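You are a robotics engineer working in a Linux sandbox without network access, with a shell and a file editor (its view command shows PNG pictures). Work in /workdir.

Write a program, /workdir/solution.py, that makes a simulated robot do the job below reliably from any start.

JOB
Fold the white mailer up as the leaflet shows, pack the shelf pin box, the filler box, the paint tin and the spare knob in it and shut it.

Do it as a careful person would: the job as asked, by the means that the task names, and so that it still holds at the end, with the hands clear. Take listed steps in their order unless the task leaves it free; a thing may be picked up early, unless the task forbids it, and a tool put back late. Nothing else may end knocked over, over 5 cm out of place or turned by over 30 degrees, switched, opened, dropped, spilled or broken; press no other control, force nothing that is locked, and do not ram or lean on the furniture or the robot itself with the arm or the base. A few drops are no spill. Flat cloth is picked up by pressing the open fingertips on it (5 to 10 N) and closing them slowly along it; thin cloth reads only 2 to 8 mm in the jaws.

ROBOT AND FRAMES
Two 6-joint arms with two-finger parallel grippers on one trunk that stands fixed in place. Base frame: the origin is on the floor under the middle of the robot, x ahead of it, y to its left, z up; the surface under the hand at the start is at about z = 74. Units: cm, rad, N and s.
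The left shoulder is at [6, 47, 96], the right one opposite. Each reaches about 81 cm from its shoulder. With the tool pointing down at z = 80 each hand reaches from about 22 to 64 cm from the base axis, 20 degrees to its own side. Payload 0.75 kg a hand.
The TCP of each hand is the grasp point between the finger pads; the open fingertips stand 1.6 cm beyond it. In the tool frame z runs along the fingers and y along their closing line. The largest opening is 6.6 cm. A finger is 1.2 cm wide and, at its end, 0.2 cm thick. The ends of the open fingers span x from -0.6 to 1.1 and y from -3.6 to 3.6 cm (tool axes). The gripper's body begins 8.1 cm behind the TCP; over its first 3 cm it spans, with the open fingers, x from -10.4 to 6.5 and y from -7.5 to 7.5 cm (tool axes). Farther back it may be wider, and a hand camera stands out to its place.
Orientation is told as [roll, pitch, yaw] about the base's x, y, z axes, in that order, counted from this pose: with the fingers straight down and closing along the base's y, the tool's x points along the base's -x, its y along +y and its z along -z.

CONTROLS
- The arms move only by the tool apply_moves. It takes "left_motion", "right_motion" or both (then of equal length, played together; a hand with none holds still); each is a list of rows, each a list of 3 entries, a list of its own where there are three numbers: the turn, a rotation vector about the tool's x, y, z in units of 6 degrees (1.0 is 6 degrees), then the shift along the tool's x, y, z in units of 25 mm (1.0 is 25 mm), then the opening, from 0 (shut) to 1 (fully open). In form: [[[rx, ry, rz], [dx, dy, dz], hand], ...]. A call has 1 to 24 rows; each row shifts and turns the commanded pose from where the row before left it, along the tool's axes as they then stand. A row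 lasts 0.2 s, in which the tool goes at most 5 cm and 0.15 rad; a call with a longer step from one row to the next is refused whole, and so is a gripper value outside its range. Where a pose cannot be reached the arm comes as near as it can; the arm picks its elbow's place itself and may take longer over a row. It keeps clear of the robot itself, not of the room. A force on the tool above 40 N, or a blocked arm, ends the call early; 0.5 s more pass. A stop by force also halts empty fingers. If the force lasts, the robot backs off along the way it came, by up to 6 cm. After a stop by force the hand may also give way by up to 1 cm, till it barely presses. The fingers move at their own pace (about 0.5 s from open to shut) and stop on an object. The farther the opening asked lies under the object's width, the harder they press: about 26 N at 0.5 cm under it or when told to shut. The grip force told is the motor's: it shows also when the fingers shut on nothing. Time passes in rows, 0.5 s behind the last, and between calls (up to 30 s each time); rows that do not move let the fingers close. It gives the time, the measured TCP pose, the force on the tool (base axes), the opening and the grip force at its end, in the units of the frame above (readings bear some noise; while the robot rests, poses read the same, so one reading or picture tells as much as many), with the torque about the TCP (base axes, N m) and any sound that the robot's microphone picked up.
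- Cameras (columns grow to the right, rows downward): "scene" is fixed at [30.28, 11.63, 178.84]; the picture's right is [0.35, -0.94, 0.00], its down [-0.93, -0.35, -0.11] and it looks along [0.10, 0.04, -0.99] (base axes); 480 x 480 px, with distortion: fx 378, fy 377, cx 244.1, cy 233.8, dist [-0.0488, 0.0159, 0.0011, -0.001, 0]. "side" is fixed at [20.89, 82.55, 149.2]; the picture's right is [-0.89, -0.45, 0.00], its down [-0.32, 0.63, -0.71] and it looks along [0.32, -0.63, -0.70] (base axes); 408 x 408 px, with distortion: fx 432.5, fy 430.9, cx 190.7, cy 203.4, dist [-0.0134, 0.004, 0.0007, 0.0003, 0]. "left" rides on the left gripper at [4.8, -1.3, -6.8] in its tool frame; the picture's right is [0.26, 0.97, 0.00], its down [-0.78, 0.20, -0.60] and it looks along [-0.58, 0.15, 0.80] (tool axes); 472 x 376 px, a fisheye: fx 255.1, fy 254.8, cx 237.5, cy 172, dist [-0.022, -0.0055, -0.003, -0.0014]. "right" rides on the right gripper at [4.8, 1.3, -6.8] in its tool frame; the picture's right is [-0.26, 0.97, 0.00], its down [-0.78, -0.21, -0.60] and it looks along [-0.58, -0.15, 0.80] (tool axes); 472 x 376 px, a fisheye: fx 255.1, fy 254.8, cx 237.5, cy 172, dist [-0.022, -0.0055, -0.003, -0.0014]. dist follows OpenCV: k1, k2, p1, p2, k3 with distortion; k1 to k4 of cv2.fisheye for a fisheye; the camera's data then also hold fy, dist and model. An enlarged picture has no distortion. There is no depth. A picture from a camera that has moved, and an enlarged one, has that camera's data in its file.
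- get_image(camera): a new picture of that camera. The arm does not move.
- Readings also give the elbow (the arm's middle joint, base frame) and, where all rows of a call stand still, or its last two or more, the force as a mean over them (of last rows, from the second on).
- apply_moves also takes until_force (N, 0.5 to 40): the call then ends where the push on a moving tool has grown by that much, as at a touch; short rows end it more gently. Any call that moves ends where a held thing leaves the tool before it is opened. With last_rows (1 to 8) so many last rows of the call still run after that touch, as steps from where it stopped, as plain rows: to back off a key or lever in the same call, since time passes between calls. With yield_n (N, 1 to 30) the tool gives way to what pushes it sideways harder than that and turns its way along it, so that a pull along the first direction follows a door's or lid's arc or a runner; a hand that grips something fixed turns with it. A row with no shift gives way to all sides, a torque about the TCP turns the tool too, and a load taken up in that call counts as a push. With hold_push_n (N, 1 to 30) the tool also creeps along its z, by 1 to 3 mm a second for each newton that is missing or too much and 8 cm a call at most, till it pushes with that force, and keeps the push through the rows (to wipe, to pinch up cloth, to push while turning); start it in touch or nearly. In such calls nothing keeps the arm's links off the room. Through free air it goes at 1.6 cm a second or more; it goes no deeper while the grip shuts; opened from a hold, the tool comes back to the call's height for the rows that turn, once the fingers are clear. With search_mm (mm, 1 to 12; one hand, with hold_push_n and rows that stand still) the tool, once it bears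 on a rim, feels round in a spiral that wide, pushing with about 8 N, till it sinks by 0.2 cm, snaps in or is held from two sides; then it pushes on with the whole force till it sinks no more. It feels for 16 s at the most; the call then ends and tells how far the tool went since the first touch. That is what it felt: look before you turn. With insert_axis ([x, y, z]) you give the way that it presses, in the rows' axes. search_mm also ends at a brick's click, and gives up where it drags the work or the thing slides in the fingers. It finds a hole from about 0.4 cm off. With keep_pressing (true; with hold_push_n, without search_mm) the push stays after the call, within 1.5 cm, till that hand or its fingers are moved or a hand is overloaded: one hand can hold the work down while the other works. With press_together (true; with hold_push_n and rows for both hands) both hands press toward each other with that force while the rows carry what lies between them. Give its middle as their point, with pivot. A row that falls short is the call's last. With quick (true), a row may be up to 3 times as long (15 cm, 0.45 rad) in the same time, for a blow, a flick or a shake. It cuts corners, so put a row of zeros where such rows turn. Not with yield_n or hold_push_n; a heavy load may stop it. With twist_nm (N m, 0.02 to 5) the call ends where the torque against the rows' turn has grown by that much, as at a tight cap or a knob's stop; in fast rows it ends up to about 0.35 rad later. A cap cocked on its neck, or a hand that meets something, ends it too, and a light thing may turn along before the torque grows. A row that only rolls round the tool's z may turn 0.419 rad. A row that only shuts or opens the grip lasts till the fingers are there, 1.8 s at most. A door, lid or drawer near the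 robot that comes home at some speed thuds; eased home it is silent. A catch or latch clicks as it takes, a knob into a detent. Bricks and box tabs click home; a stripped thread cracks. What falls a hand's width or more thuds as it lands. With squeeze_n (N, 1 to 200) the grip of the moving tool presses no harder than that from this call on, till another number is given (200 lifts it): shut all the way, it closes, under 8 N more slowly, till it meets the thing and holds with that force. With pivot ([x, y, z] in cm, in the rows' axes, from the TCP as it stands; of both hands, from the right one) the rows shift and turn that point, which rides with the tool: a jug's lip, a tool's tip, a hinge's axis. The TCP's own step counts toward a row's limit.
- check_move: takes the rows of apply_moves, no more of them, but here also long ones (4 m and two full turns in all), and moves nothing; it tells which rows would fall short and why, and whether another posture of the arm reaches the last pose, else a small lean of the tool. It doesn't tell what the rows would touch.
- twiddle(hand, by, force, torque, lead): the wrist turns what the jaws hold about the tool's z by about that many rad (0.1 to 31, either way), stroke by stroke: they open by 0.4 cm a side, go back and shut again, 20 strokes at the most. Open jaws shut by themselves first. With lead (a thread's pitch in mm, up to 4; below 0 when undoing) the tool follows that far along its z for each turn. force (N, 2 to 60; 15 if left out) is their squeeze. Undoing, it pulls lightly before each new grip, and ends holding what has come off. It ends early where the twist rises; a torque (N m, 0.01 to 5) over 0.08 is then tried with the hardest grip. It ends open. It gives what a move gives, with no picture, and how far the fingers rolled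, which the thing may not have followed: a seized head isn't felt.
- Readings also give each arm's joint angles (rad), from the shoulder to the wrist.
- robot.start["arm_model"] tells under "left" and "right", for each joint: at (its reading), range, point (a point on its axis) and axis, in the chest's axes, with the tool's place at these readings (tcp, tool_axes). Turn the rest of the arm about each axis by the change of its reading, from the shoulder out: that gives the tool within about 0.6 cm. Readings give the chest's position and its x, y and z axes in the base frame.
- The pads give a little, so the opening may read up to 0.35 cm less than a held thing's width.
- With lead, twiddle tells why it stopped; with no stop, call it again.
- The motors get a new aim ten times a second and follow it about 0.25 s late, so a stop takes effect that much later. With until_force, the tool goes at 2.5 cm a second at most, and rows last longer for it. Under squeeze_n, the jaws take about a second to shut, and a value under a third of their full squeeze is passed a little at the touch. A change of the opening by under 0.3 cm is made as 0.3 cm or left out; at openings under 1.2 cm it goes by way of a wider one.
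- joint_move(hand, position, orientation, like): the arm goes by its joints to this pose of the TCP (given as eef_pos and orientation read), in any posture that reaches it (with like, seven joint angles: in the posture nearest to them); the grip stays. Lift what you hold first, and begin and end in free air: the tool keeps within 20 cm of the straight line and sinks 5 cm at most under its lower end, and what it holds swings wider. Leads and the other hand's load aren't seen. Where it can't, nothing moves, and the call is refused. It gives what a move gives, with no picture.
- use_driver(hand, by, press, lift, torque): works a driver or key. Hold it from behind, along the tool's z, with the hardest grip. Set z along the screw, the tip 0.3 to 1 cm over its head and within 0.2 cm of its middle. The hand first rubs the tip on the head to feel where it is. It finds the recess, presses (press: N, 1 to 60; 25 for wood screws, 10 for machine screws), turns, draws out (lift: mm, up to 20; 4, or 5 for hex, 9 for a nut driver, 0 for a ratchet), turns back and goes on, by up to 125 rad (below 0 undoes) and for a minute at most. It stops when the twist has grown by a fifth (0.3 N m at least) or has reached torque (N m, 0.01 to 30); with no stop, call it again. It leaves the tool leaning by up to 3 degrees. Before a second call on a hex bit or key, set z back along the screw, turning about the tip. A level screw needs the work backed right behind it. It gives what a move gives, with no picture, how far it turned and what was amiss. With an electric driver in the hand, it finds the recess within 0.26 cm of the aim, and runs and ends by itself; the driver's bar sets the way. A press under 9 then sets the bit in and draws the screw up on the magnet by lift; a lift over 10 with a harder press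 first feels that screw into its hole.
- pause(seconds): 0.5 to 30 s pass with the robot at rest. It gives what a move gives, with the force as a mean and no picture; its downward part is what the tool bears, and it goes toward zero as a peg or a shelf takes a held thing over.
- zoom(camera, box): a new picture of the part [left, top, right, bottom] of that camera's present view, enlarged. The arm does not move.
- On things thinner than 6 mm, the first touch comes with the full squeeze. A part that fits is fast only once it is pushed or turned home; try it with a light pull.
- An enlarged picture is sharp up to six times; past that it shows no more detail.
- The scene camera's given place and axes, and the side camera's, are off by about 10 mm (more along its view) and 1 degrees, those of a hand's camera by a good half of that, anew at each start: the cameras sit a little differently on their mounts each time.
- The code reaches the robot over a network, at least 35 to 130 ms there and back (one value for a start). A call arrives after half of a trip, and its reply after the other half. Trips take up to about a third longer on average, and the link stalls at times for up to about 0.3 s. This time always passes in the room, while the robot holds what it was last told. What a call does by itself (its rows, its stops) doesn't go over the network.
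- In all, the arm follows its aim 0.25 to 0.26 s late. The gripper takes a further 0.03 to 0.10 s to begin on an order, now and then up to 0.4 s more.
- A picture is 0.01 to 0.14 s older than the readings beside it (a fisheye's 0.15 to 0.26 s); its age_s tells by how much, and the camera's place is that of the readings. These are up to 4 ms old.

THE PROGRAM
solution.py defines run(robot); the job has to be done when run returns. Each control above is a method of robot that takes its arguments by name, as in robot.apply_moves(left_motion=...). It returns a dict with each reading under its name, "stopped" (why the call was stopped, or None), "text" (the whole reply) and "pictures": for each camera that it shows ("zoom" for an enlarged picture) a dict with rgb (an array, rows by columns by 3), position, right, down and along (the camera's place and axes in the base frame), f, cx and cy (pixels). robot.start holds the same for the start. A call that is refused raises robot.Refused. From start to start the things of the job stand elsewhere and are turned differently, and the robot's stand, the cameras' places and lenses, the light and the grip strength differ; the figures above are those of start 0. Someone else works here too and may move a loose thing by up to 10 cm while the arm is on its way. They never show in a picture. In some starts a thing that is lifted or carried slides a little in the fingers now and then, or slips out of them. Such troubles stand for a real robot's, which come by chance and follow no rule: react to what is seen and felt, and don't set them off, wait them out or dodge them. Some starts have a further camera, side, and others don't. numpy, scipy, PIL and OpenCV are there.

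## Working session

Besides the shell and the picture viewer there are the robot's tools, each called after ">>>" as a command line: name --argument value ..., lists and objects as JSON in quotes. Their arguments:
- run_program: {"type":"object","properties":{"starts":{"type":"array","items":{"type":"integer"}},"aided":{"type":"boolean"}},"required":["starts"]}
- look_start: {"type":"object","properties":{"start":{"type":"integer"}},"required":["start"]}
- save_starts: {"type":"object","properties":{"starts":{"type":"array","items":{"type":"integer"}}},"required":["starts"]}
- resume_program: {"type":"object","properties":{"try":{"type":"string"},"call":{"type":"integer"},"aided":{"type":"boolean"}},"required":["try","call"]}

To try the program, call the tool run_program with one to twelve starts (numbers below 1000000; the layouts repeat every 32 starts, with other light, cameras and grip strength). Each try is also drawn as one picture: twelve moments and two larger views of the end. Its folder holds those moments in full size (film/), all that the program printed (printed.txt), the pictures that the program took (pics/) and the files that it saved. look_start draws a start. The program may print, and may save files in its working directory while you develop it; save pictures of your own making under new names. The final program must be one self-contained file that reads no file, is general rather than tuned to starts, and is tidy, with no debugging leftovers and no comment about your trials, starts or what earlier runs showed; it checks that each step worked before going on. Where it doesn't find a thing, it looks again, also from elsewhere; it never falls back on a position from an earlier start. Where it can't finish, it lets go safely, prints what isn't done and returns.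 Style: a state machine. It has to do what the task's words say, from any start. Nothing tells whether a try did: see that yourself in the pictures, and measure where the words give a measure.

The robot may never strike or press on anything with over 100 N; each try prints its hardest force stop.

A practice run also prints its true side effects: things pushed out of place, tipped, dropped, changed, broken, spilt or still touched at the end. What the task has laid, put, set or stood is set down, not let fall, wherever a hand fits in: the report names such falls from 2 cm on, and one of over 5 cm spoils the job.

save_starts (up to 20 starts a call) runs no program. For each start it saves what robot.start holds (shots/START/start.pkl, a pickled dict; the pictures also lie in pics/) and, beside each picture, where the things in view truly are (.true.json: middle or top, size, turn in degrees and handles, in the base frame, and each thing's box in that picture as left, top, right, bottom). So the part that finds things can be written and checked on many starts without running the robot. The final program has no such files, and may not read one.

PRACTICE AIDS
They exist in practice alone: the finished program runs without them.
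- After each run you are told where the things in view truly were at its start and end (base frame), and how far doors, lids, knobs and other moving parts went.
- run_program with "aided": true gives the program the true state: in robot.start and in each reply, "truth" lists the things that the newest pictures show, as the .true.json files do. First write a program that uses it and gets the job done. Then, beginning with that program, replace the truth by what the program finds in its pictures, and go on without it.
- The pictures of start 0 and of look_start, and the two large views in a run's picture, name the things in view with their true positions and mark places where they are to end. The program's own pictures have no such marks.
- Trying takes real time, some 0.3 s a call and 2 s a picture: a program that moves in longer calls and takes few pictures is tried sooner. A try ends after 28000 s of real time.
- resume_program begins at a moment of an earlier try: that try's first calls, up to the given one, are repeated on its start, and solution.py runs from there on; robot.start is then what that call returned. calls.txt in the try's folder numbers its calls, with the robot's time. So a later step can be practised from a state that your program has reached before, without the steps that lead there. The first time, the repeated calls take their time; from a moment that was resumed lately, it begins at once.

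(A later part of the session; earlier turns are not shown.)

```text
Trouble while packing the things: the paint tin is not in sight
Trouble while packing the things: the paint tin is not in sight
Trouble while packing the things: the paint tin is not in sight
Trouble while packing the things: the paint tin is not in sight
Giving up after too many tries (paint tin). Not done: packing the things; folding the lid's wings; folding the tuck flap; shutting the lid.

start 85: the program ran to its end; ended at 1213 s after 619 calls; force stops 0; side effects: none; picture: runs/088_start85/film.png
truly, at the start (base frame, cm): white mailer middle [44.6, 22.9, 74.1], turned -69.0 degrees; shelf pin box middle [42.1, -17.6, 75.4], turned 28.0 degrees; white mailer inside top [45.0, 23.0, 74.3], turned -69.0 degrees; filler box middle [49.4, -15.2, 75.3], turned 111.0 degrees; paint tin middle [46.0, -26.4, 75.5], turned 24.0 degrees; spare knob middle [53.0, -23.7, 75.5], turned 24.0 degrees; white mailer front wall middle [36.8, 20.0, 74.1], turned to 0.0 degrees (shut 90.0, open 0.0); white mailer right front ear middle [40.8, 9.8, 74.1], turned to -0.0 degrees (shut 90.0, open 0.0); white mailer right outer wall middle [48.7, 11.9, 74.1], turned to -0.0 degrees (shut 90.0, open 0.0); white mailer left front ear middle [33.1, 30.2, 74.1], turned to -0.0 degrees (shut 90.0, open 0.0); white mailer right wall top middle [49.9, 8.8, 74.1], turned to 0.0 degrees (shut 90.0, open 0.0); white mailer right inner wall middle [51.0, 5.9, 74.1], turned to 0.0 degrees (shut 90.0, open 0.0); white mailer left outer wall middle [40.4, 33.9, 74.1], turned to -0.0 degrees (shut 90.0, open 0.0); shallow blue tray middle [47.4, -20.5, 74.7], turned 24.0 degrees; white mailer back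 wall middle [52.4, 25.8, 74.1], turned to -0.0 degrees (shut 90.0, open 0.0); white mailer right back ear middle [56.0, 15.6, 74.1], turned to 0.0 degrees (shut 90.0, open 0.0)
truly, at the end (base frame, cm): white mailer middle [44.4, 12.1, 74.1], turned 138.0 degrees; shelf pin box middle [40.6, 14.2, 75.3], turned 48.0 degrees; white mailer inside top [44.1, 11.8, 74.3], turned 138.0 degrees; filler box middle [47.4, 9.0, 75.2], turned 48.0 degrees; paint tin middle [42.6, 9.9, 75.4], turned -20.0 degrees; spare knob middle [45.7, 12.5, 75.4], turned -163.0 degrees; shallow blue tray middle [47.2, -20.5, 74.7], turned 24.0 degrees; white mailer right wall top middle [38.1, 17.9, 79.9], turned to 91.9 degrees (shut 90.0, open 0.0); white mailer right front ear middle [40.1, 20.1, 76.9], turned to 89.5 degrees (shut 90.0, open 0.0); white mailer right outer wall middle [37.8, 18.1, 77.1], turned to 89.5 degrees (shut 90.0, open 0.0); white mailer right inner wall middle [38.3, 17.6, 77.1], turned to 87.4 degrees (shut 90.0, open 0.0); white mailer right lid wing middle [38.9, 17.0, 77.6], turned to 101.5 degrees (shut 90.0, open 0.0); white mailer right back ear middle [36.1, 15.6, 76.9], turned to 89.5 degrees (shut 90.0, open 0.0); white mailer front wall middle [48.0, 16.2, 77.0], turned to 89.3 degrees (shut 90.0, open 0.0); white mailer tuck flap middle [47.8, 15.9, 76.9], turned to 88.1 degrees (shut 90.0, open 0.0); white mailer lid middle [44.3, 12.1, 79.7], turned to 91.5 degrees (shut 90.0, open 0.0)
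truly, parts that move: white mailer front wall turns from 90 (shut) to 0 (open) degrees: 0 at the start, 0 to 139.2 on the way, 89.3 at the end; white mailer right front ear turns from 90 (shut) to 0 (open) degrees: -0 at the start, -8.7 to 156.3 on the way, 89.5 at the end; white mailer right outer wall turns from 90 (shut) to 0 (open) degrees: -0 at the start, -0 to 90.5 on the way, 89.5 at the end; white mailer left front ear turns from 90 (shut) to 0 (open) degrees: -0 at the start, -6.2 to 151.8 on the way, 89.5 at the end; white mailer right wall top turns from 90 (shut) to 0 (open) degrees: 0 at the start, -0.1 to 99.3 on the way, 91.9 at the end; white mailer right inner wall turns from 90 (shut) to 0 (open) degrees: 0 at the start, 0 to 107.1 on the way, 87.4 at the end; white mailer left outer wall turns from 90 (shut) to 0 (open) degrees: -0 at the start, -1.3 to 90.5 on the way, 89.5 at the end; white mailer back wall turns from 90 (shut) to 0 (open) degrees: -0 at the start, -0.3 to 138.7 on the way, 91.3 at the end
Trouble while folding the tuck flap: the mailer is not where it was expected
The mailer is folded, packed and shut.

start 91: the program ran to its end; ended at 1345 s after 748 calls; force stops 0; side effects: none; picture: runs/088_start91/film.png
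truly, at the start (base frame, cm): white mailer middle [34.2, 44.4, 74.1], turned -111.0 degrees; shelf pin box middle [39.0, 2.6, 75.4], turned -38.0 degrees; white mailer inside top [34.5, 44.2, 74.3], turned -111.0 degrees; filler box middle [44.2, -3.1, 75.3], turned 45.0 degrees; paint tin middle [32.6, -4.5, 75.5], turned -42.0 degrees; spare knob middle [38.0, -9.8, 75.5], turned -42.0 degrees; shallow blue tray middle [38.6, -3.4, 74.7], turned -42.0 degrees; white mailer right outer wall middle [30.0, 33.4, 74.1], turned to -0.0 degrees (shut 90.0, open 0.0); white mailer right wall top middle [28.9, 30.3, 74.1], turned to 0.0 degrees (shut 90.0, open 0.0); white mailer right front ear middle [22.7, 37.1, 74.1], turned to -0.0 degrees (shut 90.0, open 0.0); white mailer right inner wall middle [27.7, 27.4, 74.1], turned to 0.0 degrees (shut 90.0, open 0.0); white mailer right back ear middle [38.0, 31.3, 74.1], turned to 0.0 degrees (shut 90.0, open 0.0); white mailer front wall middle [26.4, 47.3, 74.1], turned to 0.0 degrees (shut 90.0, open 0.0); white mailer back wall middle [41.9, 41.4, 74.1], turned to -0.0 degrees (shut 90.0, open 0.0); white mailer right lid wing middle [46.1, 29.3, 74.1], turned to 0.0 degrees (shut 90.0, open 0.0); white mailer lid middle [49.5, 38.6, 74.1], turned to -0.0 degrees (shut 90.0, open 0.0)
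truly, at the end (base frame, cm): white mailer middle [45.8, 24.4, 74.1], turned -38.0 degrees; shelf pin box middle [49.1, 22.8, 75.3], turned 51.0 degrees; white mailer inside top [46.0, 24.8, 74.3], turned -38.0 degrees; filler box middle [43.0, 28.1, 75.2], turned -130.0 degrees; paint tin middle [47.4, 27.2, 75.4], turned 127.0 degrees; spare knob middle [44.2, 25.1, 75.4], turned 79.0 degrees; white mailer left wall top middle [39.1, 29.7, 79.9], turned to 94.8 degrees (shut 90.0, open 0.0); white mailer left back ear middle [40.9, 32.0, 76.9], turned to 89.5 degrees (shut 90.0, open 0.0); white mailer left lid wing middle [39.9, 29.2, 77.6], turned to 93.9 degrees (shut 90.0, open 0.0); white mailer left outer wall middle [38.8, 29.9, 77.1], turned to 89.5 degrees (shut 90.0, open 0.0); white mailer left inner wall middle [39.4, 29.5, 77.0], turned to 84.5 degrees (shut 90.0, open 0.0); white mailer left front ear middle [37.2, 27.3, 76.9], turned to 89.5 degrees (shut 90.0, open 0.0); white mailer lid middle [45.8, 24.5, 79.7], turned to 91.2 degrees (shut 90.0, open 0.0); white mailer back wall middle [49.1, 28.6, 77.1], turned to 91.3 degrees (shut 90.0, open 0.0); white mailer tuck flap middle [42.6, 20.4, 76.9], turned to 88.4 degrees (shut 90.0, open 0.0); white mailer front wall middle [42.4, 20.2, 77.0], turned to 89.1 degrees (shut 90.0, open 0.0)
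truly, parts that move: white mailer right outer wall turns from 90 (shut) to 0 (open) degrees: -0 at the start, -0.3 to 90.4 on the way, 89.5 at the end; white mailer right wall top turns from 90 (shut) to 0 (open) degrees: 0 at the start, -0.2 to 99.1 on the way, 85.2 at the end; white mailer right front ear turns from 90 (shut) to 0 (open) degrees: -0 at the start, -5.7 to 153.9 on the way, 89.5 at the end; white mailer right inner wall turns from 90 (shut) to 0 (open) degrees: 0 at the start, 0 to 109.9 on the way, 94.1 at the end; white mailer right back ear turns from 90 (shut) to 0 (open) degrees: 0 at the start, -1.4 to 152.6 on the way, 89.5 at the end; white mailer front wall turns from 90 (shut) to 0 (open) degrees: 0 at the start, -1.3 to 137.9 on the way, 89.1 at the end; white mailer back wall turns from 90 (shut) to 0 (open) degrees: -0 at the start, -0.2 to 137.6 on the way, 91.3 at the end; white mailer right lid wing turns from 90 (shut) to 0 (open) degrees: 0 at the start, -0.5 to 160.4 on the way, 93.5 at the end
Trouble while folding the lid's wings: the mailer is not where it was expected
The mailer is folded, packed and shut.

start 94: the program ran to its end; ended at 1209 s after 615 calls; force stops 0; side effects: none; picture: runs/088_start94/film.png
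truly, at the start (base frame, cm): white mailer middle [43.4, 19.2, 74.1], turned -84.0 degrees; shelf pin box middle [40.3, -17.8, 75.4], turned 99.0 degrees; white mailer inside top [43.8, 19.3, 74.3], turned -84.0 degrees; filler box middle [40.4, -10.1, 75.3], turned -178.0 degrees; paint tin middle [49.9, -17.0, 75.5], turned 95.0 degrees; spare knob middle [49.6, -9.5, 75.5], turned 95.0 degrees; white mailer front wall middle [35.2, 18.3, 74.1], turned to 0.0 degrees (shut 90.0, open 0.0); shallow blue tray middle [44.8, -13.7, 74.7], turned 95.0 degrees; white mailer right front ear middle [36.5, 7.5, 74.1], turned to -0.0 degrees (shut 90.0, open 0.0); white mailer left front ear middle [34.0, 29.1, 74.1], turned to -0.0 degrees (shut 90.0, open 0.0); white mailer right outer wall middle [44.7, 7.6, 74.1], turned to -0.0 degrees (shut 90.0, open 0.0); white mailer right wall top middle [45.1, 4.3, 74.1], turned to 0.0 degrees (shut 90.0, open 0.0); white mailer left outer wall middle [42.1, 30.9, 74.1], turned to -0.0 degrees (shut 90.0, open 0.0); white mailer right inner wall middle [45.4, 1.2, 74.1], turned to 0.0 degrees (shut 90.0, open 0.0); white mailer back wall middle [51.6, 20.2, 74.1], turned to -0.0 degrees (shut 90.0, open 0.0); white mailer left wall top middle [41.7, 34.1, 74.1], turned to 0.0 degrees (shut 90.0, open 0.0)
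truly, at the end (base frame, cm): white mailer middle [45.8, 15.3, 74.1], turned 139.0 degrees; shelf pin box middle [42.9, 16.9, 75.3], turned 49.0 degrees; white mailer inside top [45.5, 15.0, 74.3], turned 139.0 degrees; filler box middle [49.0, 12.0, 75.2], turned 48.0 degrees; paint tin middle [44.4, 12.6, 76.0], turned -177.0 degrees; spare knob middle [48.2, 15.3, 75.4], turned 150.0 degrees; white mailer right wall top middle [39.4, 20.9, 79.9], turned to 94.0 degrees (shut 90.0, open 0.0); white mailer right front ear middle [41.4, 23.3, 76.9], turned to 89.5 degrees (shut 90.0, open 0.0); white mailer right outer wall middle [39.1, 21.2, 77.1], turned to 89.5 degrees (shut 90.0, open 0.0); white mailer right lid wing middle [40.0, 20.3, 77.6], turned to 91.2 degrees (shut 90.0, open 0.0); white mailer right inner wall middle [39.7, 20.7, 77.1], turned to 85.3 degrees (shut 90.0, open 0.0); white mailer right back ear middle [37.5, 18.7, 76.9], turned to 89.5 degrees (shut 90.0, open 0.0); white mailer front wall middle [49.4, 19.4, 77.0], turned to 89.1 degrees (shut 90.0, open 0.0); shallow blue tray middle [44.5, -14.6, 74.7], turned 96.0 degrees; white mailer tuck flap middle [49.2, 19.2, 76.9], turned to 88.3 degrees (shut 90.0, open 0.0); white mailer lid middle [45.8, 15.3, 79.7], turned to 91.2 degrees (shut 90.0, open 0.0)
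truly, parts that move: white mailer front wall turns from 90 (shut) to 0 (open) degrees: 0 at the start, 0 to 139.2 on the way, 89.1 at the end; white mailer right front ear turns from 90 (shut) to 0 (open) degrees: -0 at the start, -8.6 to 155.2 on the way, 89.5 at the end; white mailer left front ear turns from 90 (shut) to 0 (open) degrees: -0 at the start, -6.9 to 151.9 on the way, 89.5 at the end; white mailer right outer wall turns from 90 (shut) to 0 (open) degrees: -0 at the start, -0 to 90.5 on the way, 89.5 at the end; white mailer right wall top turns from 90 (shut) to 0 (open) degrees: 0 at the start, -0.1 to 99.3 on the way, 94 at the end; white mailer left outer wall turns from 90 (shut) to 0 (open) degrees: -0 at the start, -0.2 to 90.4 on the way, 89.5 at the end; white mailer right inner wall turns from 90 (shut) to 0 (open) degrees: 0 at the start, 0 to 111.4 on the way, 85.3 at the end; white mailer back wall turns from 90 (shut) to 0 (open) degrees: -0 at the start, -0.3 to 138.9 on the way, 91.3 at the end
The mailer is folded, packed and shut.

start 95: the program ran to its end; ended at 1259 s after 644 calls; force stops 0; side effects: none; picture: runs/088_start95/film.png
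truly, at the start (base frame, cm): white mailer middle [44.1, 35.2, 74.1], turned -133.0 degrees; shelf pin box middle [40.2, -7.2, 75.4], turned 80.0 degrees; white mailer inside top [44.4, 35.0, 74.3], turned -133.0 degrees; filler box middle [42.8, 0.1, 75.3], turned 163.0 degrees; paint tin middle [49.5, -9.5, 75.5], turned 76.0 degrees; spare knob middle [51.7, -2.3, 75.5], turned 76.0 degrees; white mailer right wall top middle [33.9, 24.3, 74.1], turned to 0.0 degrees (shut 90.0, open 0.0); white mailer right outer wall middle [36.1, 26.6, 74.1], turned to -0.0 degrees (shut 90.0, open 0.0); white mailer right inner wall middle [31.8, 21.9, 74.1], turned to 0.0 degrees (shut 90.0, open 0.0); white mailer right front ear middle [30.7, 32.8, 74.1], turned to -0.0 degrees (shut 90.0, open 0.0); white mailer right back ear middle [42.7, 21.7, 74.1], turned to 0.0 degrees (shut 90.0, open 0.0); white mailer front wall middle [38.1, 40.9, 74.1], turned to 0.0 degrees (shut 90.0, open 0.0); white mailer back wall middle [50.2, 29.6, 74.1], turned to -0.0 degrees (shut 90.0, open 0.0); white mailer right lid wing middle [49.5, 16.8, 74.1], turned to 0.0 degrees (shut 90.0, open 0.0); shallow blue tray middle [45.7, -4.7, 74.7], turned 76.0 degrees; white mailer lid middle [56.2, 24.0, 74.1], turned to -0.0 degrees (shut 90.0, open 0.0)
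truly, at the end (base frame, cm): white mailer middle [47.7, 23.1, 74.1], turned -21.0 degrees; shelf pin box middle [51.5, 22.2, 75.3], turned -107.0 degrees; white mailer inside top [47.9, 23.5, 74.3], turned -21.0 degrees; filler box middle [43.6, 24.8, 75.2], turned -112.0 degrees; paint tin middle [48.3, 25.7, 75.4], turned 95.0 degrees; spare knob middle [46.5, 22.5, 75.4], turned -170.0 degrees; white mailer left wall top middle [39.8, 26.2, 80.0], turned to 79.8 degrees (shut 90.0, open 0.0); white mailer left back ear middle [40.9, 29.0, 76.9], turned to 89.5 degrees (shut 90.0, open 0.0); white mailer left lid wing middle [40.7, 26.0, 77.6], turned to 93.1 degrees (shut 90.0, open 0.0); white mailer left outer wall middle [39.5, 26.3, 77.1], turned to 89.6 degrees (shut 90.0, open 0.0); white mailer left inner wall middle [40.1, 26.1, 77.2], turned to 99.3 degrees (shut 90.0, open 0.0); white mailer back wall middle [49.7, 28.1, 77.1], turned to 91.2 degrees (shut 90.0, open 0.0); white mailer lid middle [47.7, 23.2, 79.7], turned to 91.4 degrees (shut 90.0, open 0.0); white mailer left front ear middle [38.7, 23.4, 76.9], turned to 89.5 degrees (shut 90.0, open 0.0); white mailer right wall top middle [55.7, 20.0, 79.9], turned to 92.0 degrees (shut 90.0, open 0.0); white mailer tuck flap middle [45.9, 18.3, 76.9], turned to 88.2 degrees (shut 90.0, open 0.0)
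truly, parts that move: white mailer right wall top turns from 90 (shut) to 0 (open) degrees: 0 at the start, -0.4 to 99.3 on the way, 92 at the end; white mailer right outer wall turns from 90 (shut) to 0 (open) degrees: -0 at the start, -0 to 90.5 on the way, 89.5 at the end; white mailer right inner wall turns from 90 (shut) to 0 (open) degrees: 0 at the start, -0.3 to 100.2 on the way, 87.3 at the end; white mailer right front ear turns from 90 (shut) to 0 (open) degrees: -0 at the start, -7.2 to 153.6 on the way, 89.5 at the end; white mailer right back ear turns from 90 (shut) to 0 (open) degrees: 0 at the start, -5.3 to 152.7 on the way, 89.5 at the end; white mailer front wall turns from 90 (shut) to 0 (open) degrees: 0 at the start, 0 to 138.6 on the way, 89.3 at the end; white mailer back wall turns from 90 (shut) to 0 (open) degrees: -0 at the start, -0.3 to 138 on the way, 91.2 at the end; white mailer right lid wing turns from 90 (shut) to 0 (open) degrees: 0 at the start, 0 to 160.1 on the way, 93.7 at the end
The mailer is folded, packed and shut.

start 96: the program ran to its end; ended at 1121 s after 601 calls; force stops 0; side effects: none; picture: runs/088_start96/film.png
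truly, at the start (base frame, cm): white mailer middle [49.4, 24.3, 74.1], turned 16.0 degrees; shelf pin box middle [41.0, -12.2, 75.4], turned 175.0 degrees; white mailer inside top [49.3, 24.7, 74.3], turned 16.0 degrees; filler box middle [33.5, -10.2, 75.3], turned -102.0 degrees; paint tin middle [42.5, -2.8, 75.5], turned 171.0 degrees; spare knob middle [35.2, -1.1, 75.5], turned 171.0 degrees; shallow blue tray middle [38.1, -6.9, 74.7], turned 171.0 degrees; white mailer left outer wall middle [38.1, 21.1, 74.1], turned to -0.0 degrees (shut 90.0, open 0.0); white mailer left wall top middle [35.0, 20.2, 74.1], turned to 0.0 degrees (shut 90.0, open 0.0); white mailer left back ear middle [36.7, 29.2, 74.1], turned to 0.0 degrees (shut 90.0, open 0.0); white mailer left inner wall middle [31.9, 19.3, 74.1], turned to 0.0 degrees (shut 90.0, open 0.0); white mailer left front ear middle [41.2, 13.5, 74.1], turned to -0.0 degrees (shut 90.0, open 0.0); white mailer back wall middle [47.1, 32.3, 74.1], turned to -0.0 degrees (shut 90.0, open 0.0); white mailer left lid wing middle [35.4, 37.5, 74.1], turned to 0.0 degrees (shut 90.0, open 0.0); white mailer front wall middle [51.7, 16.3, 74.1], turned to 0.0 degrees (shut 90.0, open 0.0); white mailer lid middle [44.9, 40.1, 74.1], turned to -0.0 degrees (shut 90.0, open 0.0)
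truly, at the end (base frame, cm): white mailer middle [47.8, 18.7, 74.1], turned -38.0 degrees; shelf pin box middle [50.8, 17.1, 75.3], turned 50.0 degrees; white mailer inside top [48.1, 19.0, 74.3], turned -38.0 degrees; filler box middle [44.3, 22.1, 75.2], turned 49.0 degrees; paint tin middle [48.4, 21.3, 75.4], turned -130.0 degrees; spare knob middle [46.1, 18.3, 75.4], turned 160.0 degrees; white mailer left wall top middle [41.1, 24.0, 79.9], turned to 92.9 degrees (shut 90.0, open 0.0); white mailer left back ear middle [43.0, 26.3, 76.9], turned to 89.5 degrees (shut 90.0, open 0.0); white mailer left outer wall middle [40.9, 24.2, 77.1], turned to 89.5 degrees (shut 90.0, open 0.0); white mailer left lid wing middle [42.0, 23.4, 77.6], turned to 95.0 degrees (shut 90.0, open 0.0); white mailer left inner wall middle [41.4, 23.8, 77.1], turned to 86.4 degrees (shut 90.0, open 0.0); white mailer left front ear middle [39.2, 21.6, 76.9], turned to 89.5 degrees (shut 90.0, open 0.0); white mailer lid middle [47.8, 18.7, 79.7], turned to 91.2 degrees (shut 90.0, open 0.0); white mailer back wall middle [51.1, 22.9, 77.1], turned to 91.3 degrees (shut 90.0, open 0.0); white mailer tuck flap middle [44.6, 14.7, 76.9], turned to 88.3 degrees (shut 90.0, open 0.0); white mailer front wall middle [44.5, 14.4, 77.0], turned to 89.1 degrees (shut 90.0, open 0.0)
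truly, parts that move: white mailer left outer wall turns from 90 (shut) to 0 (open) degrees: -0 at the start, -0.5 to 90.5 on the way, 89.5 at the end; white mailer left wall top turns from 90 (shut) to 0 (open) degrees: 0 at the start, -0.4 to 98.6 on the way, 92.9 at the end; white mailer left back ear turns from 90 (shut) to 0 (open) degrees: 0 at the start, -3.2 to 148.1 on the way, 89.5 at the end; white mailer left inner wall turns from 90 (shut) to 0 (open) degrees: 0 at the start, -0.2 to 99.8 on the way, 86.4 at the end; white mailer left front ear turns from 90 (shut) to 0 (open) degrees: -0 at the start, -12.7 to 161.4 on the way, 89.5 at the end; white mailer back wall turns from 90 (shut) to 0 (open) degrees: -0 at the start, -0.2 to 137.3 on the way, 91.3 at the end; white mailer left lid wing turns from 90 (shut) to 0 (open) degrees: 0 at the start, 0 to 162.7 on the way, 95 at the end; white mailer front wall turns from 90 (shut) to 0 (open) degrees: 0 at the start, 0 to 140.4 on the way, 89.1 at the end
The mailer is folded, packed and shut.

start 97: the program ran to its end; ended at 1235 s after 673 calls; force stops 0; side effects: none; picture: runs/088_start97/film.png
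truly, at the start (base frame, cm): white mailer middle [36.7, 27.5, 74.1], turned -70.0 degrees; shelf pin box middle [23.4, -9.1, 75.4], turned 84.0 degrees; white mailer inside top [37.0, 27.6, 74.3], turned -70.0 degrees; filler box middle [25.6, -1.7, 75.3], turned 167.0 degrees; paint tin middle [32.9, -10.9, 75.5], turned 80.0 degrees; spare knob middle [34.6, -3.6, 75.5], turned 80.0 degrees; shallow blue tray middle [28.8, -6.4, 74.7], turned 80.0 degrees; white mailer front wall middle [28.9, 24.6, 74.1], turned to 0.0 degrees (shut 90.0, open 0.0); white mailer right front ear middle [32.8, 14.5, 74.1], turned to -0.0 degrees (shut 90.0, open 0.0); white mailer right outer wall middle [40.8, 16.5, 74.1], turned to -0.0 degrees (shut 90.0, open 0.0); white mailer back wall middle [44.5, 30.4, 74.1], turned to -0.0 degrees (shut 90.0, open 0.0); white mailer left front ear middle [25.2, 34.8, 74.1], turned to -0.0 degrees (shut 90.0, open 0.0); white mailer left outer wall middle [32.6, 38.5, 74.1], turned to -0.0 degrees (shut 90.0, open 0.0); white mailer right wall top middle [41.9, 13.4, 74.1], turned to 0.0 degrees (shut 90.0, open 0.0); white mailer right inner wall middle [43.0, 10.5, 74.1], turned to 0.0 degrees (shut 90.0, open 0.0); white mailer right back ear middle [48.1, 20.2, 74.1], turned to 0.0 degrees (shut 90.0, open 0.0)
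truly, at the end (base frame, cm): white mailer middle [37.9, 20.0, 74.1], turned 160.0 degrees; shelf pin box middle [34.7, 21.3, 75.3], turned 69.0 degrees; white mailer inside top [37.8, 19.7, 74.3], turned 160.0 degrees; filler box middle [42.1, 18.4, 75.2], turned -110.0 degrees; paint tin middle [37.8, 17.3, 75.4], turned 90.0 degrees; spare knob middle [39.3, 20.3, 75.4], turned 29.0 degrees; white mailer right wall top middle [29.9, 23.0, 79.9], turned to 94.1 degrees (shut 90.0, open 0.0); white mailer front wall middle [39.8, 25.2, 77.0], turned to 89.1 degrees (shut 90.0, open 0.0); white mailer tuck flap middle [39.7, 24.9, 76.9], turned to 88.3 degrees (shut 90.0, open 0.0); white mailer lid middle [37.9, 20.0, 79.7], turned to 91.2 degrees (shut 90.0, open 0.0); white mailer right lid wing middle [30.7, 22.6, 77.6], turned to 93.0 degrees (shut 90.0, open 0.0); white mailer right outer wall middle [29.6, 23.1, 77.1], turned to 89.5 degrees (shut 90.0, open 0.0); white mailer right inner wall middle [30.2, 22.8, 77.1], turned to 85.2 degrees (shut 90.0, open 0.0); white mailer left wall top middle [45.9, 17.1, 79.9], turned to 92.2 degrees (shut 90.0, open 0.0); white mailer right back ear middle [28.9, 20.2, 76.9], turned to 89.5 degrees (shut 90.0, open 0.0); white mailer left front ear middle [46.9, 20.0, 76.9], turned to 89.5 degrees (shut 90.0, open 0.0)
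truly, parts that move: white mailer front wall turns from 90 (shut) to 0 (open) degrees: 0 at the start, 0 to 140.2 on the way, 89.1 at the end; white mailer right front ear turns from 90 (shut) to 0 (open) degrees: -0 at the start, -10.7 to 152.7 on the way, 89.5 at the end; white mailer right outer wall turns from 90 (shut) to 0 (open) degrees: -0 at the start, -0.3 to 90.5 on the way, 89.5 at the end; white mailer back wall turns from 90 (shut) to 0 (open) degrees: -0 at the start, -0.2 to 138.8 on the way, 91.3 at the end; white mailer left front ear turns from 90 (shut) to 0 (open) degrees: -0 at the start, -9.7 to 158.1 on the way, 89.5 at the end; white mailer left outer wall turns from 90 (shut) to 0 (open) degrees: -0 at the start, -0 to 90.4 on the way, 89.5 at the end; white mailer right wall top turns from 90 (shut) to 0 (open) degrees: 0 at the start, -0.1 to 98.9 on the way, 94.1 at the end; white mailer right inner wall turns from 90 (shut) to 0 (open) degrees: 0 at the start, 0 to 109.1 on the way, 85.2 at the end
Trouble while folding the tuck flap: the mailer is not where it was expected
The mailer is folded, packed and shut.

start 98: the program ran to its end; ended at 1196 s after 650 calls; force stops 0; side effects: none; picture: runs/088_start98/film.png
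truly, at the start (base frame, cm): white mailer middle [37.4, 20.1, 74.1], turned -53.0 degrees; shelf pin box middle [40.5, -18.0, 75.4], turned 145.0 degrees; white mailer inside top [37.7, 20.3, 74.3], turned -53.0 degrees; filler box middle [35.1, -12.5, 75.3], turned -132.0 degrees; paint tin middle [46.6, -10.5, 75.5], turned 141.0 degrees; spare knob middle [41.1, -5.5, 75.5], turned 141.0 degrees; white mailer front wall middle [30.7, 15.1, 74.1], turned to 0.0 degrees (shut 90.0, open 0.0); white mailer back wall middle [44.0, 25.1, 74.1], turned to -0.0 degrees (shut 90.0, open 0.0); white mailer right outer wall middle [44.4, 10.7, 74.1], turned to -0.0 degrees (shut 90.0, open 0.0); white mailer right front ear middle [37.4, 6.5, 74.1], turned to -0.0 degrees (shut 90.0, open 0.0); white mailer left outer wall middle [30.3, 29.5, 74.1], turned to -0.0 degrees (shut 90.0, open 0.0); white mailer right back ear middle [50.4, 16.3, 74.1], turned to 0.0 degrees (shut 90.0, open 0.0); white mailer left front ear middle [24.3, 23.9, 74.1], turned to -0.0 degrees (shut 90.0, open 0.0); white mailer right wall top middle [46.4, 8.1, 74.1], turned to 0.0 degrees (shut 90.0, open 0.0); white mailer left back ear middle [37.3, 33.7, 74.1], turned to 0.0 degrees (shut 90.0, open 0.0); white mailer left wall top middle [28.3, 32.1, 74.1], turned to 0.0 degrees (shut 90.0, open 0.0)
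truly, at the end (base frame, cm): white mailer middle [45.3, 16.4, 74.1], turned 141.0 degrees; shelf pin box middle [42.4, 18.4, 75.3], turned -128.0 degrees; white mailer inside top [45.1, 16.1, 74.3], turned 141.0 degrees; filler box middle [49.0, 13.2, 75.2], turned -129.0 degrees; paint tin middle [44.3, 13.6, 75.4], turned -158.0 degrees; spare knob middle [47.0, 17.0, 75.4], turned 26.0 degrees; white mailer right wall top middle [38.7, 21.8, 79.9], turned to 94.0 degrees (shut 90.0, open 0.0); white mailer right front ear middle [40.6, 24.2, 76.9], turned to 89.5 degrees (shut 90.0, open 0.0); white mailer right outer wall middle [38.4, 22.0, 77.1], turned to 89.5 degrees (shut 90.0, open 0.0); white mailer right lid wing middle [39.4, 21.1, 77.6], turned to 94.6 degrees (shut 90.0, open 0.0); white mailer right inner wall middle [39.0, 21.5, 77.1], turned to 85.3 degrees (shut 90.0, open 0.0); white mailer right back ear middle [36.8, 19.5, 76.9], turned to 89.5 degrees (shut 90.0, open 0.0); white mailer front wall middle [48.7, 20.7, 77.0], turned to 89.1 degrees (shut 90.0, open 0.0); white mailer tuck flap middle [48.5, 20.5, 76.9], turned to 88.3 degrees (shut 90.0, open 0.0); white mailer lid middle [45.3, 16.4, 79.7], turned to 91.2 degrees (shut 90.0, open 0.0); shallow blue tray middle [40.7, -11.9, 74.7], turned 141.0 degrees
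truly, parts that move: white mailer front wall turns from 90 (shut) to 0 (open) degrees: 0 at the start, 0 to 137.4 on the way, 89.1 at the end; white mailer back wall turns from 90 (shut) to 0 (open) degrees: -0 at the start, -0.2 to 137.5 on the way, 91.3 at the end; white mailer right outer wall turns from 90 (shut) to 0 (open) degrees: -0 at the start, -0 to 90.5 on the way, 89.5 at the end; white mailer right front ear turns from 90 (shut) to 0 (open) degrees: -0 at the start, -4.5 to 158.4 on the way, 89.5 at the end; white mailer left outer wall turns from 90 (shut) to 0 (open) degrees: -0 at the start, -1.8 to 90.4 on the way, 89.5 at the end; white mailer right back ear turns from 90 (shut) to 0 (open) degrees: 0 at the start, -1.4 to 155.8 on the way, 89.5 at the end; white mailer left front ear turns from 90 (shut) to 0 (open) degrees: -0 at the start, -2.8 to 153.3 on the way, 89.5 at the end; white mailer right wall top turns from 90 (shut) to 0 (open) degrees: 0 at the start, -0.1 to 99.2 on the way, 94 at the end
The mailer is folded, packed and shut.

start 99: the program ran to its end; ended at 1285 s after 685 calls; force stops 0; side effects: none; picture: runs/088_start99/film.png
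truly, at the start (base frame, cm): white mailer middle [42.1, 33.7, 74.1], turned 171.0 degrees; shelf pin box middle [43.5, -11.0, 75.4], turned -109.0 degrees; white mailer inside top [42.0, 33.3, 74.3], turned 171.0 degrees; filler box middle [39.7, -17.7, 75.3], turned -26.0 degrees; paint tin middle [34.6, -7.2, 75.5], turned -113.0 degrees; spare knob middle [31.3, -14.0, 75.5], turned -113.0 degrees; shallow blue tray middle [37.6, -12.5, 74.7], turned -113.0 degrees; white mailer tuck flap middle [38.2, 9.8, 74.1], turned to -0.0 degrees (shut 90.0, open 0.0); white mailer back wall middle [40.7, 25.5, 74.1], turned to -0.0 degrees (shut 90.0, open 0.0); white mailer lid middle [39.4, 17.5, 74.1], turned to -0.0 degrees (shut 90.0, open 0.0); white mailer right back ear middle [30.0, 27.4, 74.1], turned to 0.0 degrees (shut 90.0, open 0.0); white mailer right lid wing middle [29.7, 19.0, 74.1], turned to 0.0 degrees (shut 90.0, open 0.0); white mailer right outer wall middle [30.5, 35.6, 74.1], turned to -0.0 degrees (shut 90.0, open 0.0); white mailer right wall top middle [27.3, 36.2, 74.1], turned to -0.0 degrees (shut 90.0, open 0.0); white mailer left lid wing middle [49.1, 15.9, 74.1], turned to 0.0 degrees (shut 90.0, open 0.0); white mailer left back ear middle [51.5, 23.9, 74.1], turned to 0.0 degrees (shut 90.0, open 0.0)
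truly, at the end (base frame, cm): white mailer middle [48.3, 12.5, 74.1], turned -47.0 degrees; shelf pin box middle [50.6, 10.3, 75.3], turned 44.0 degrees; white mailer inside top [48.6, 12.7, 74.3], turned -47.0 degrees; filler box middle [45.4, 16.2, 75.2], turned 41.0 degrees; paint tin middle [49.5, 15.0, 75.4], turned 12.0 degrees; spare knob middle [46.7, 12.7, 75.4], turned -90.0 degrees; white mailer left wall top middle [42.5, 18.7, 79.9], turned to 93.9 degrees (shut 90.0, open 0.0); white mailer left back ear middle [44.7, 20.7, 76.9], turned to 89.5 degrees (shut 90.0, open 0.0); white mailer left outer wall middle [42.2, 18.9, 77.1], turned to 89.5 degrees (shut 90.0, open 0.0); white mailer left lid wing middle [43.2, 18.0, 77.6], turned to 95.3 degrees (shut 90.0, open 0.0); white mailer left inner wall middle [42.7, 18.4, 77.1], turned to 85.4 degrees (shut 90.0, open 0.0); white mailer left front ear middle [40.2, 16.6, 76.9], turned to 89.5 degrees (shut 90.0, open 0.0); shallow blue tray middle [38.2, -11.7, 74.7], turned -112.0 degrees; white mailer lid middle [48.3, 12.5, 79.7], turned to 91.2 degrees (shut 90.0, open 0.0); white mailer back wall middle [52.2, 16.1, 77.1], turned to 91.3 degrees (shut 90.0, open 0.0)
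truly, parts that move: white mailer tuck flap turns from 90 (shut) to 0 (open) degrees: -0 at the start, -1.6 to 122.6 on the way, 88.3 at the end; white mailer back wall turns from 90 (shut) to 0 (open) degrees: -0 at the start, -0.3 to 138.4 on the way, 91.3 at the end; white mailer lid turns from 90 (shut) to 0 (open) degrees: -0 at the start, -4.1 to 91.3 on the way, 91.2 at the end; white mailer right back ear turns from 90 (shut) to 0 (open) degrees: 0 at the start, -5.9 to 156.3 on the way, 89.5 at the end; white mailer right lid wing turns from 90 (shut) to 0 (open) degrees: 0 at the start, -2.2 to 155.6 on the way, 89.9 at the end; white mailer right outer wall turns from 90 (shut) to 0 (open) degrees: -0 at the start, -0 to 90.4 on the way, 89.5 at the end; white mailer right wall top turns from 90 (shut) to 0 (open) degrees: -0 at the start, -0.6 to 99.6 on the way, 88.6 at the end; white mailer left lid wing turns from 90 (shut) to 0 (open) degrees: 0 at the start, 0 to 163.2 on the way, 95.3 at the end
Trouble while standing the front and back walls up: the mailer is not where it was expected
The mailer is folded, packed and shut.

start 100: the program ran to its end; ended at 1138 s after 599 calls; force stops 0; side effects: none; picture: runs/088_start100/film.png
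truly, at the start (base frame, cm): white mailer middle [48.7, 24.7, 74.1], turned -35.0 degrees; shelf pin box middle [50.4, -13.4, 75.4], turned -85.0 degrees; white mailer inside top [48.9, 25.1, 74.3], turned -35.0 degrees; filler box middle [49.7, -21.1, 75.3], turned -2.0 degrees; paint tin middle [40.8, -13.5, 75.5], turned -89.0 degrees; spare knob middle [40.5, -21.0, 75.5], turned -89.0 degrees; shallow blue tray middle [45.6, -17.1, 74.7], turned -89.0 degrees; white mailer left front ear middle [35.1, 24.3, 74.1], turned to -0.0 degrees (shut 90.0, open 0.0); white mailer front wall middle [43.9, 18.0, 74.1], turned to 0.0 degrees (shut 90.0, open 0.0); white mailer left outer wall middle [39.1, 31.5, 74.1], turned to -0.0 degrees (shut 90.0, open 0.0); white mailer left wall top middle [36.4, 33.4, 74.1], turned to 0.0 degrees (shut 90.0, open 0.0); white mailer right front ear middle [52.9, 11.8, 74.1], turned to -0.0 degrees (shut 90.0, open 0.0); white mailer left inner wall middle [33.8, 35.2, 74.1], turned to 0.0 degrees (shut 90.0, open 0.0)
truly, at the end (base frame, cm): white mailer middle [44.9, 13.9, 74.1], turned 140.0 degrees; shelf pin box middle [41.2, 15.5, 75.3], turned 51.0 degrees; white mailer inside top [44.6, 13.5, 74.3], turned 140.0 degrees; filler box middle [48.3, 11.1, 75.2], turned -131.0 degrees; paint tin middle [43.6, 11.3, 75.4], turned 43.0 degrees; spare knob middle [46.2, 14.1, 75.4], turned 45.0 degrees; white mailer right wall top middle [38.3, 19.3, 79.9], turned to 94.0 degrees (shut 90.0, open 0.0); white mailer right front ear middle [40.3, 21.7, 76.9], turned to 89.5 degrees (shut 90.0, open 0.0); white mailer right outer wall middle [38.1, 19.5, 77.1], turned to 89.5 degrees (shut 90.0, open 0.0); white mailer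 right lid wing middle [39.0, 18.7, 77.6], turned to 92.1 degrees (shut 90.0, open 0.0); white mailer right inner wall middle [38.6, 19.1, 77.1], turned to 85.3 degrees (shut 90.0, open 0.0); shallow blue tray middle [46.4, -17.4, 74.7], turned -90.0 degrees; white mailer right back ear middle [36.4, 17.0, 76.9], turned to 89.5 degrees (shut 90.0, open 0.0); white mailer front wall middle [48.3, 18.0, 77.0], turned to 89.1 degrees (shut 90.0, open 0.0); white mailer tuck flap middle [48.1, 17.8, 76.9], turned to 88.3 degrees (shut 90.0, open 0.0); white mailer lid middle [44.8, 13.8, 79.7], turned to 91.2 degrees (shut 90.0, open 0.0)
truly, parts that move: white mailer left front ear turns from 90 (shut) to 0 (open) degrees: -0 at the start, -6.9 to 156.3 on the way, 89.5 at the end; white mailer front wall turns from 90 (shut) to 0 (open) degrees: 0 at the start, 0 to 139.2 on the way, 89.1 at the end; white mailer left outer wall turns from 90 (shut) to 0 (open) degrees: -0 at the start, -0.8 to 90.4 on the way, 89.5 at the end; white mailer left wall top turns from 90 (shut) to 0 (open) degrees: 0 at the start, -0.1 to 99.4 on the way, 93.1 at the end; white mailer right front ear turns from 90 (shut) to 0 (open) degrees: -0 at the start, -8.5 to 160 on the way, 89.5 at the end; white mailer left inner wall turns from 90 (shut) to 0 (open) degrees: 0 at the start, 0 to 109 on the way, 86.2 at the end; white mailer right outer wall turns from 90 (shut) to 0 (open) degrees: -0 at the start, -0.1 to 90.5 on the way, 89.5 at the end; white mailer right wall top turns from 90 (shut) to 0 (open) degrees: 0 at the start, -0.1 to 98.9 on the way, 94 at the end
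Trouble while packing the things: the filler box is not between the fingers
Trouble while folding the tuck flap: the mailer is not where it was expected
The mailer is folded, packed and shut.
```

```bash
cd /workdir && cp solution.py keep/solution_088.py && ls runs/088_start84 && cat runs/088_start84/printed.txt && tail -5 tmp/fz.log && wc -l runs/088_start84/calls.txt && ls runs/088_start84/pics | wc -l
```

```text
calls.txt
film
film.png
pics
printed.txt
solution.py
Trouble while packing the things: the mailer is not where it was expected
Trouble while packing the things: the paint tin is not in sight
Trouble while packing the things: the paint tin is not in sight
Trouble while packing the things: the paint tin is not in sight
Trouble while packing the things: the paint tin is not in sight
Trouble while packing the things: the paint tin is not in sight
Giving up after too many tries (paint tin). Not done: packing the things; folding the lid's wings; folding the tuck flap; shutting the lid.
634 drags 8 1 turning the ears in: the hand does not fit in 1 at fitting < choose < turn_ears < step Trouble 1 END t=635 cpu=26 wall=49
638 drags 9 1 folding the tuck flap: the mailer offers no grip 1 at bring < choose < fold_tuck < step Trouble 1 folding the tuck flap: the mailer offers no grip 1 at bring < choose < fold_tuck < step Trouble 1 END t=657 cpu=28 wall=42
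655 drags 10 1 standing the front and back walls up: no ear is within reach 1 at best_pry < stand_walls < step Trouble 1 standing the front and back walls up: no ear is within reach 1 at best_pry < stand_walls < step Trouble 1 standing the front and back walls up: no ear is within reach 1 at best_pry < stand_walls < step Trouble 1 standing the front and back walls up: no ear is within reach 1 at best_pry < stand_walls < step Trouble 1 standing the front and back walls up: no ear is within reach 1 at best_pry < stand_walls < step Trouble 1 END t=690 cpu=30 wall=51
670 drags 10 1 folding the tuck flap: the mailer offers no grip 1 at bring < choose < fold_tuck < step Trouble 1 END t=660 cpu=26 wall=38
done
935 runs/088_start84/calls.txt
394
```

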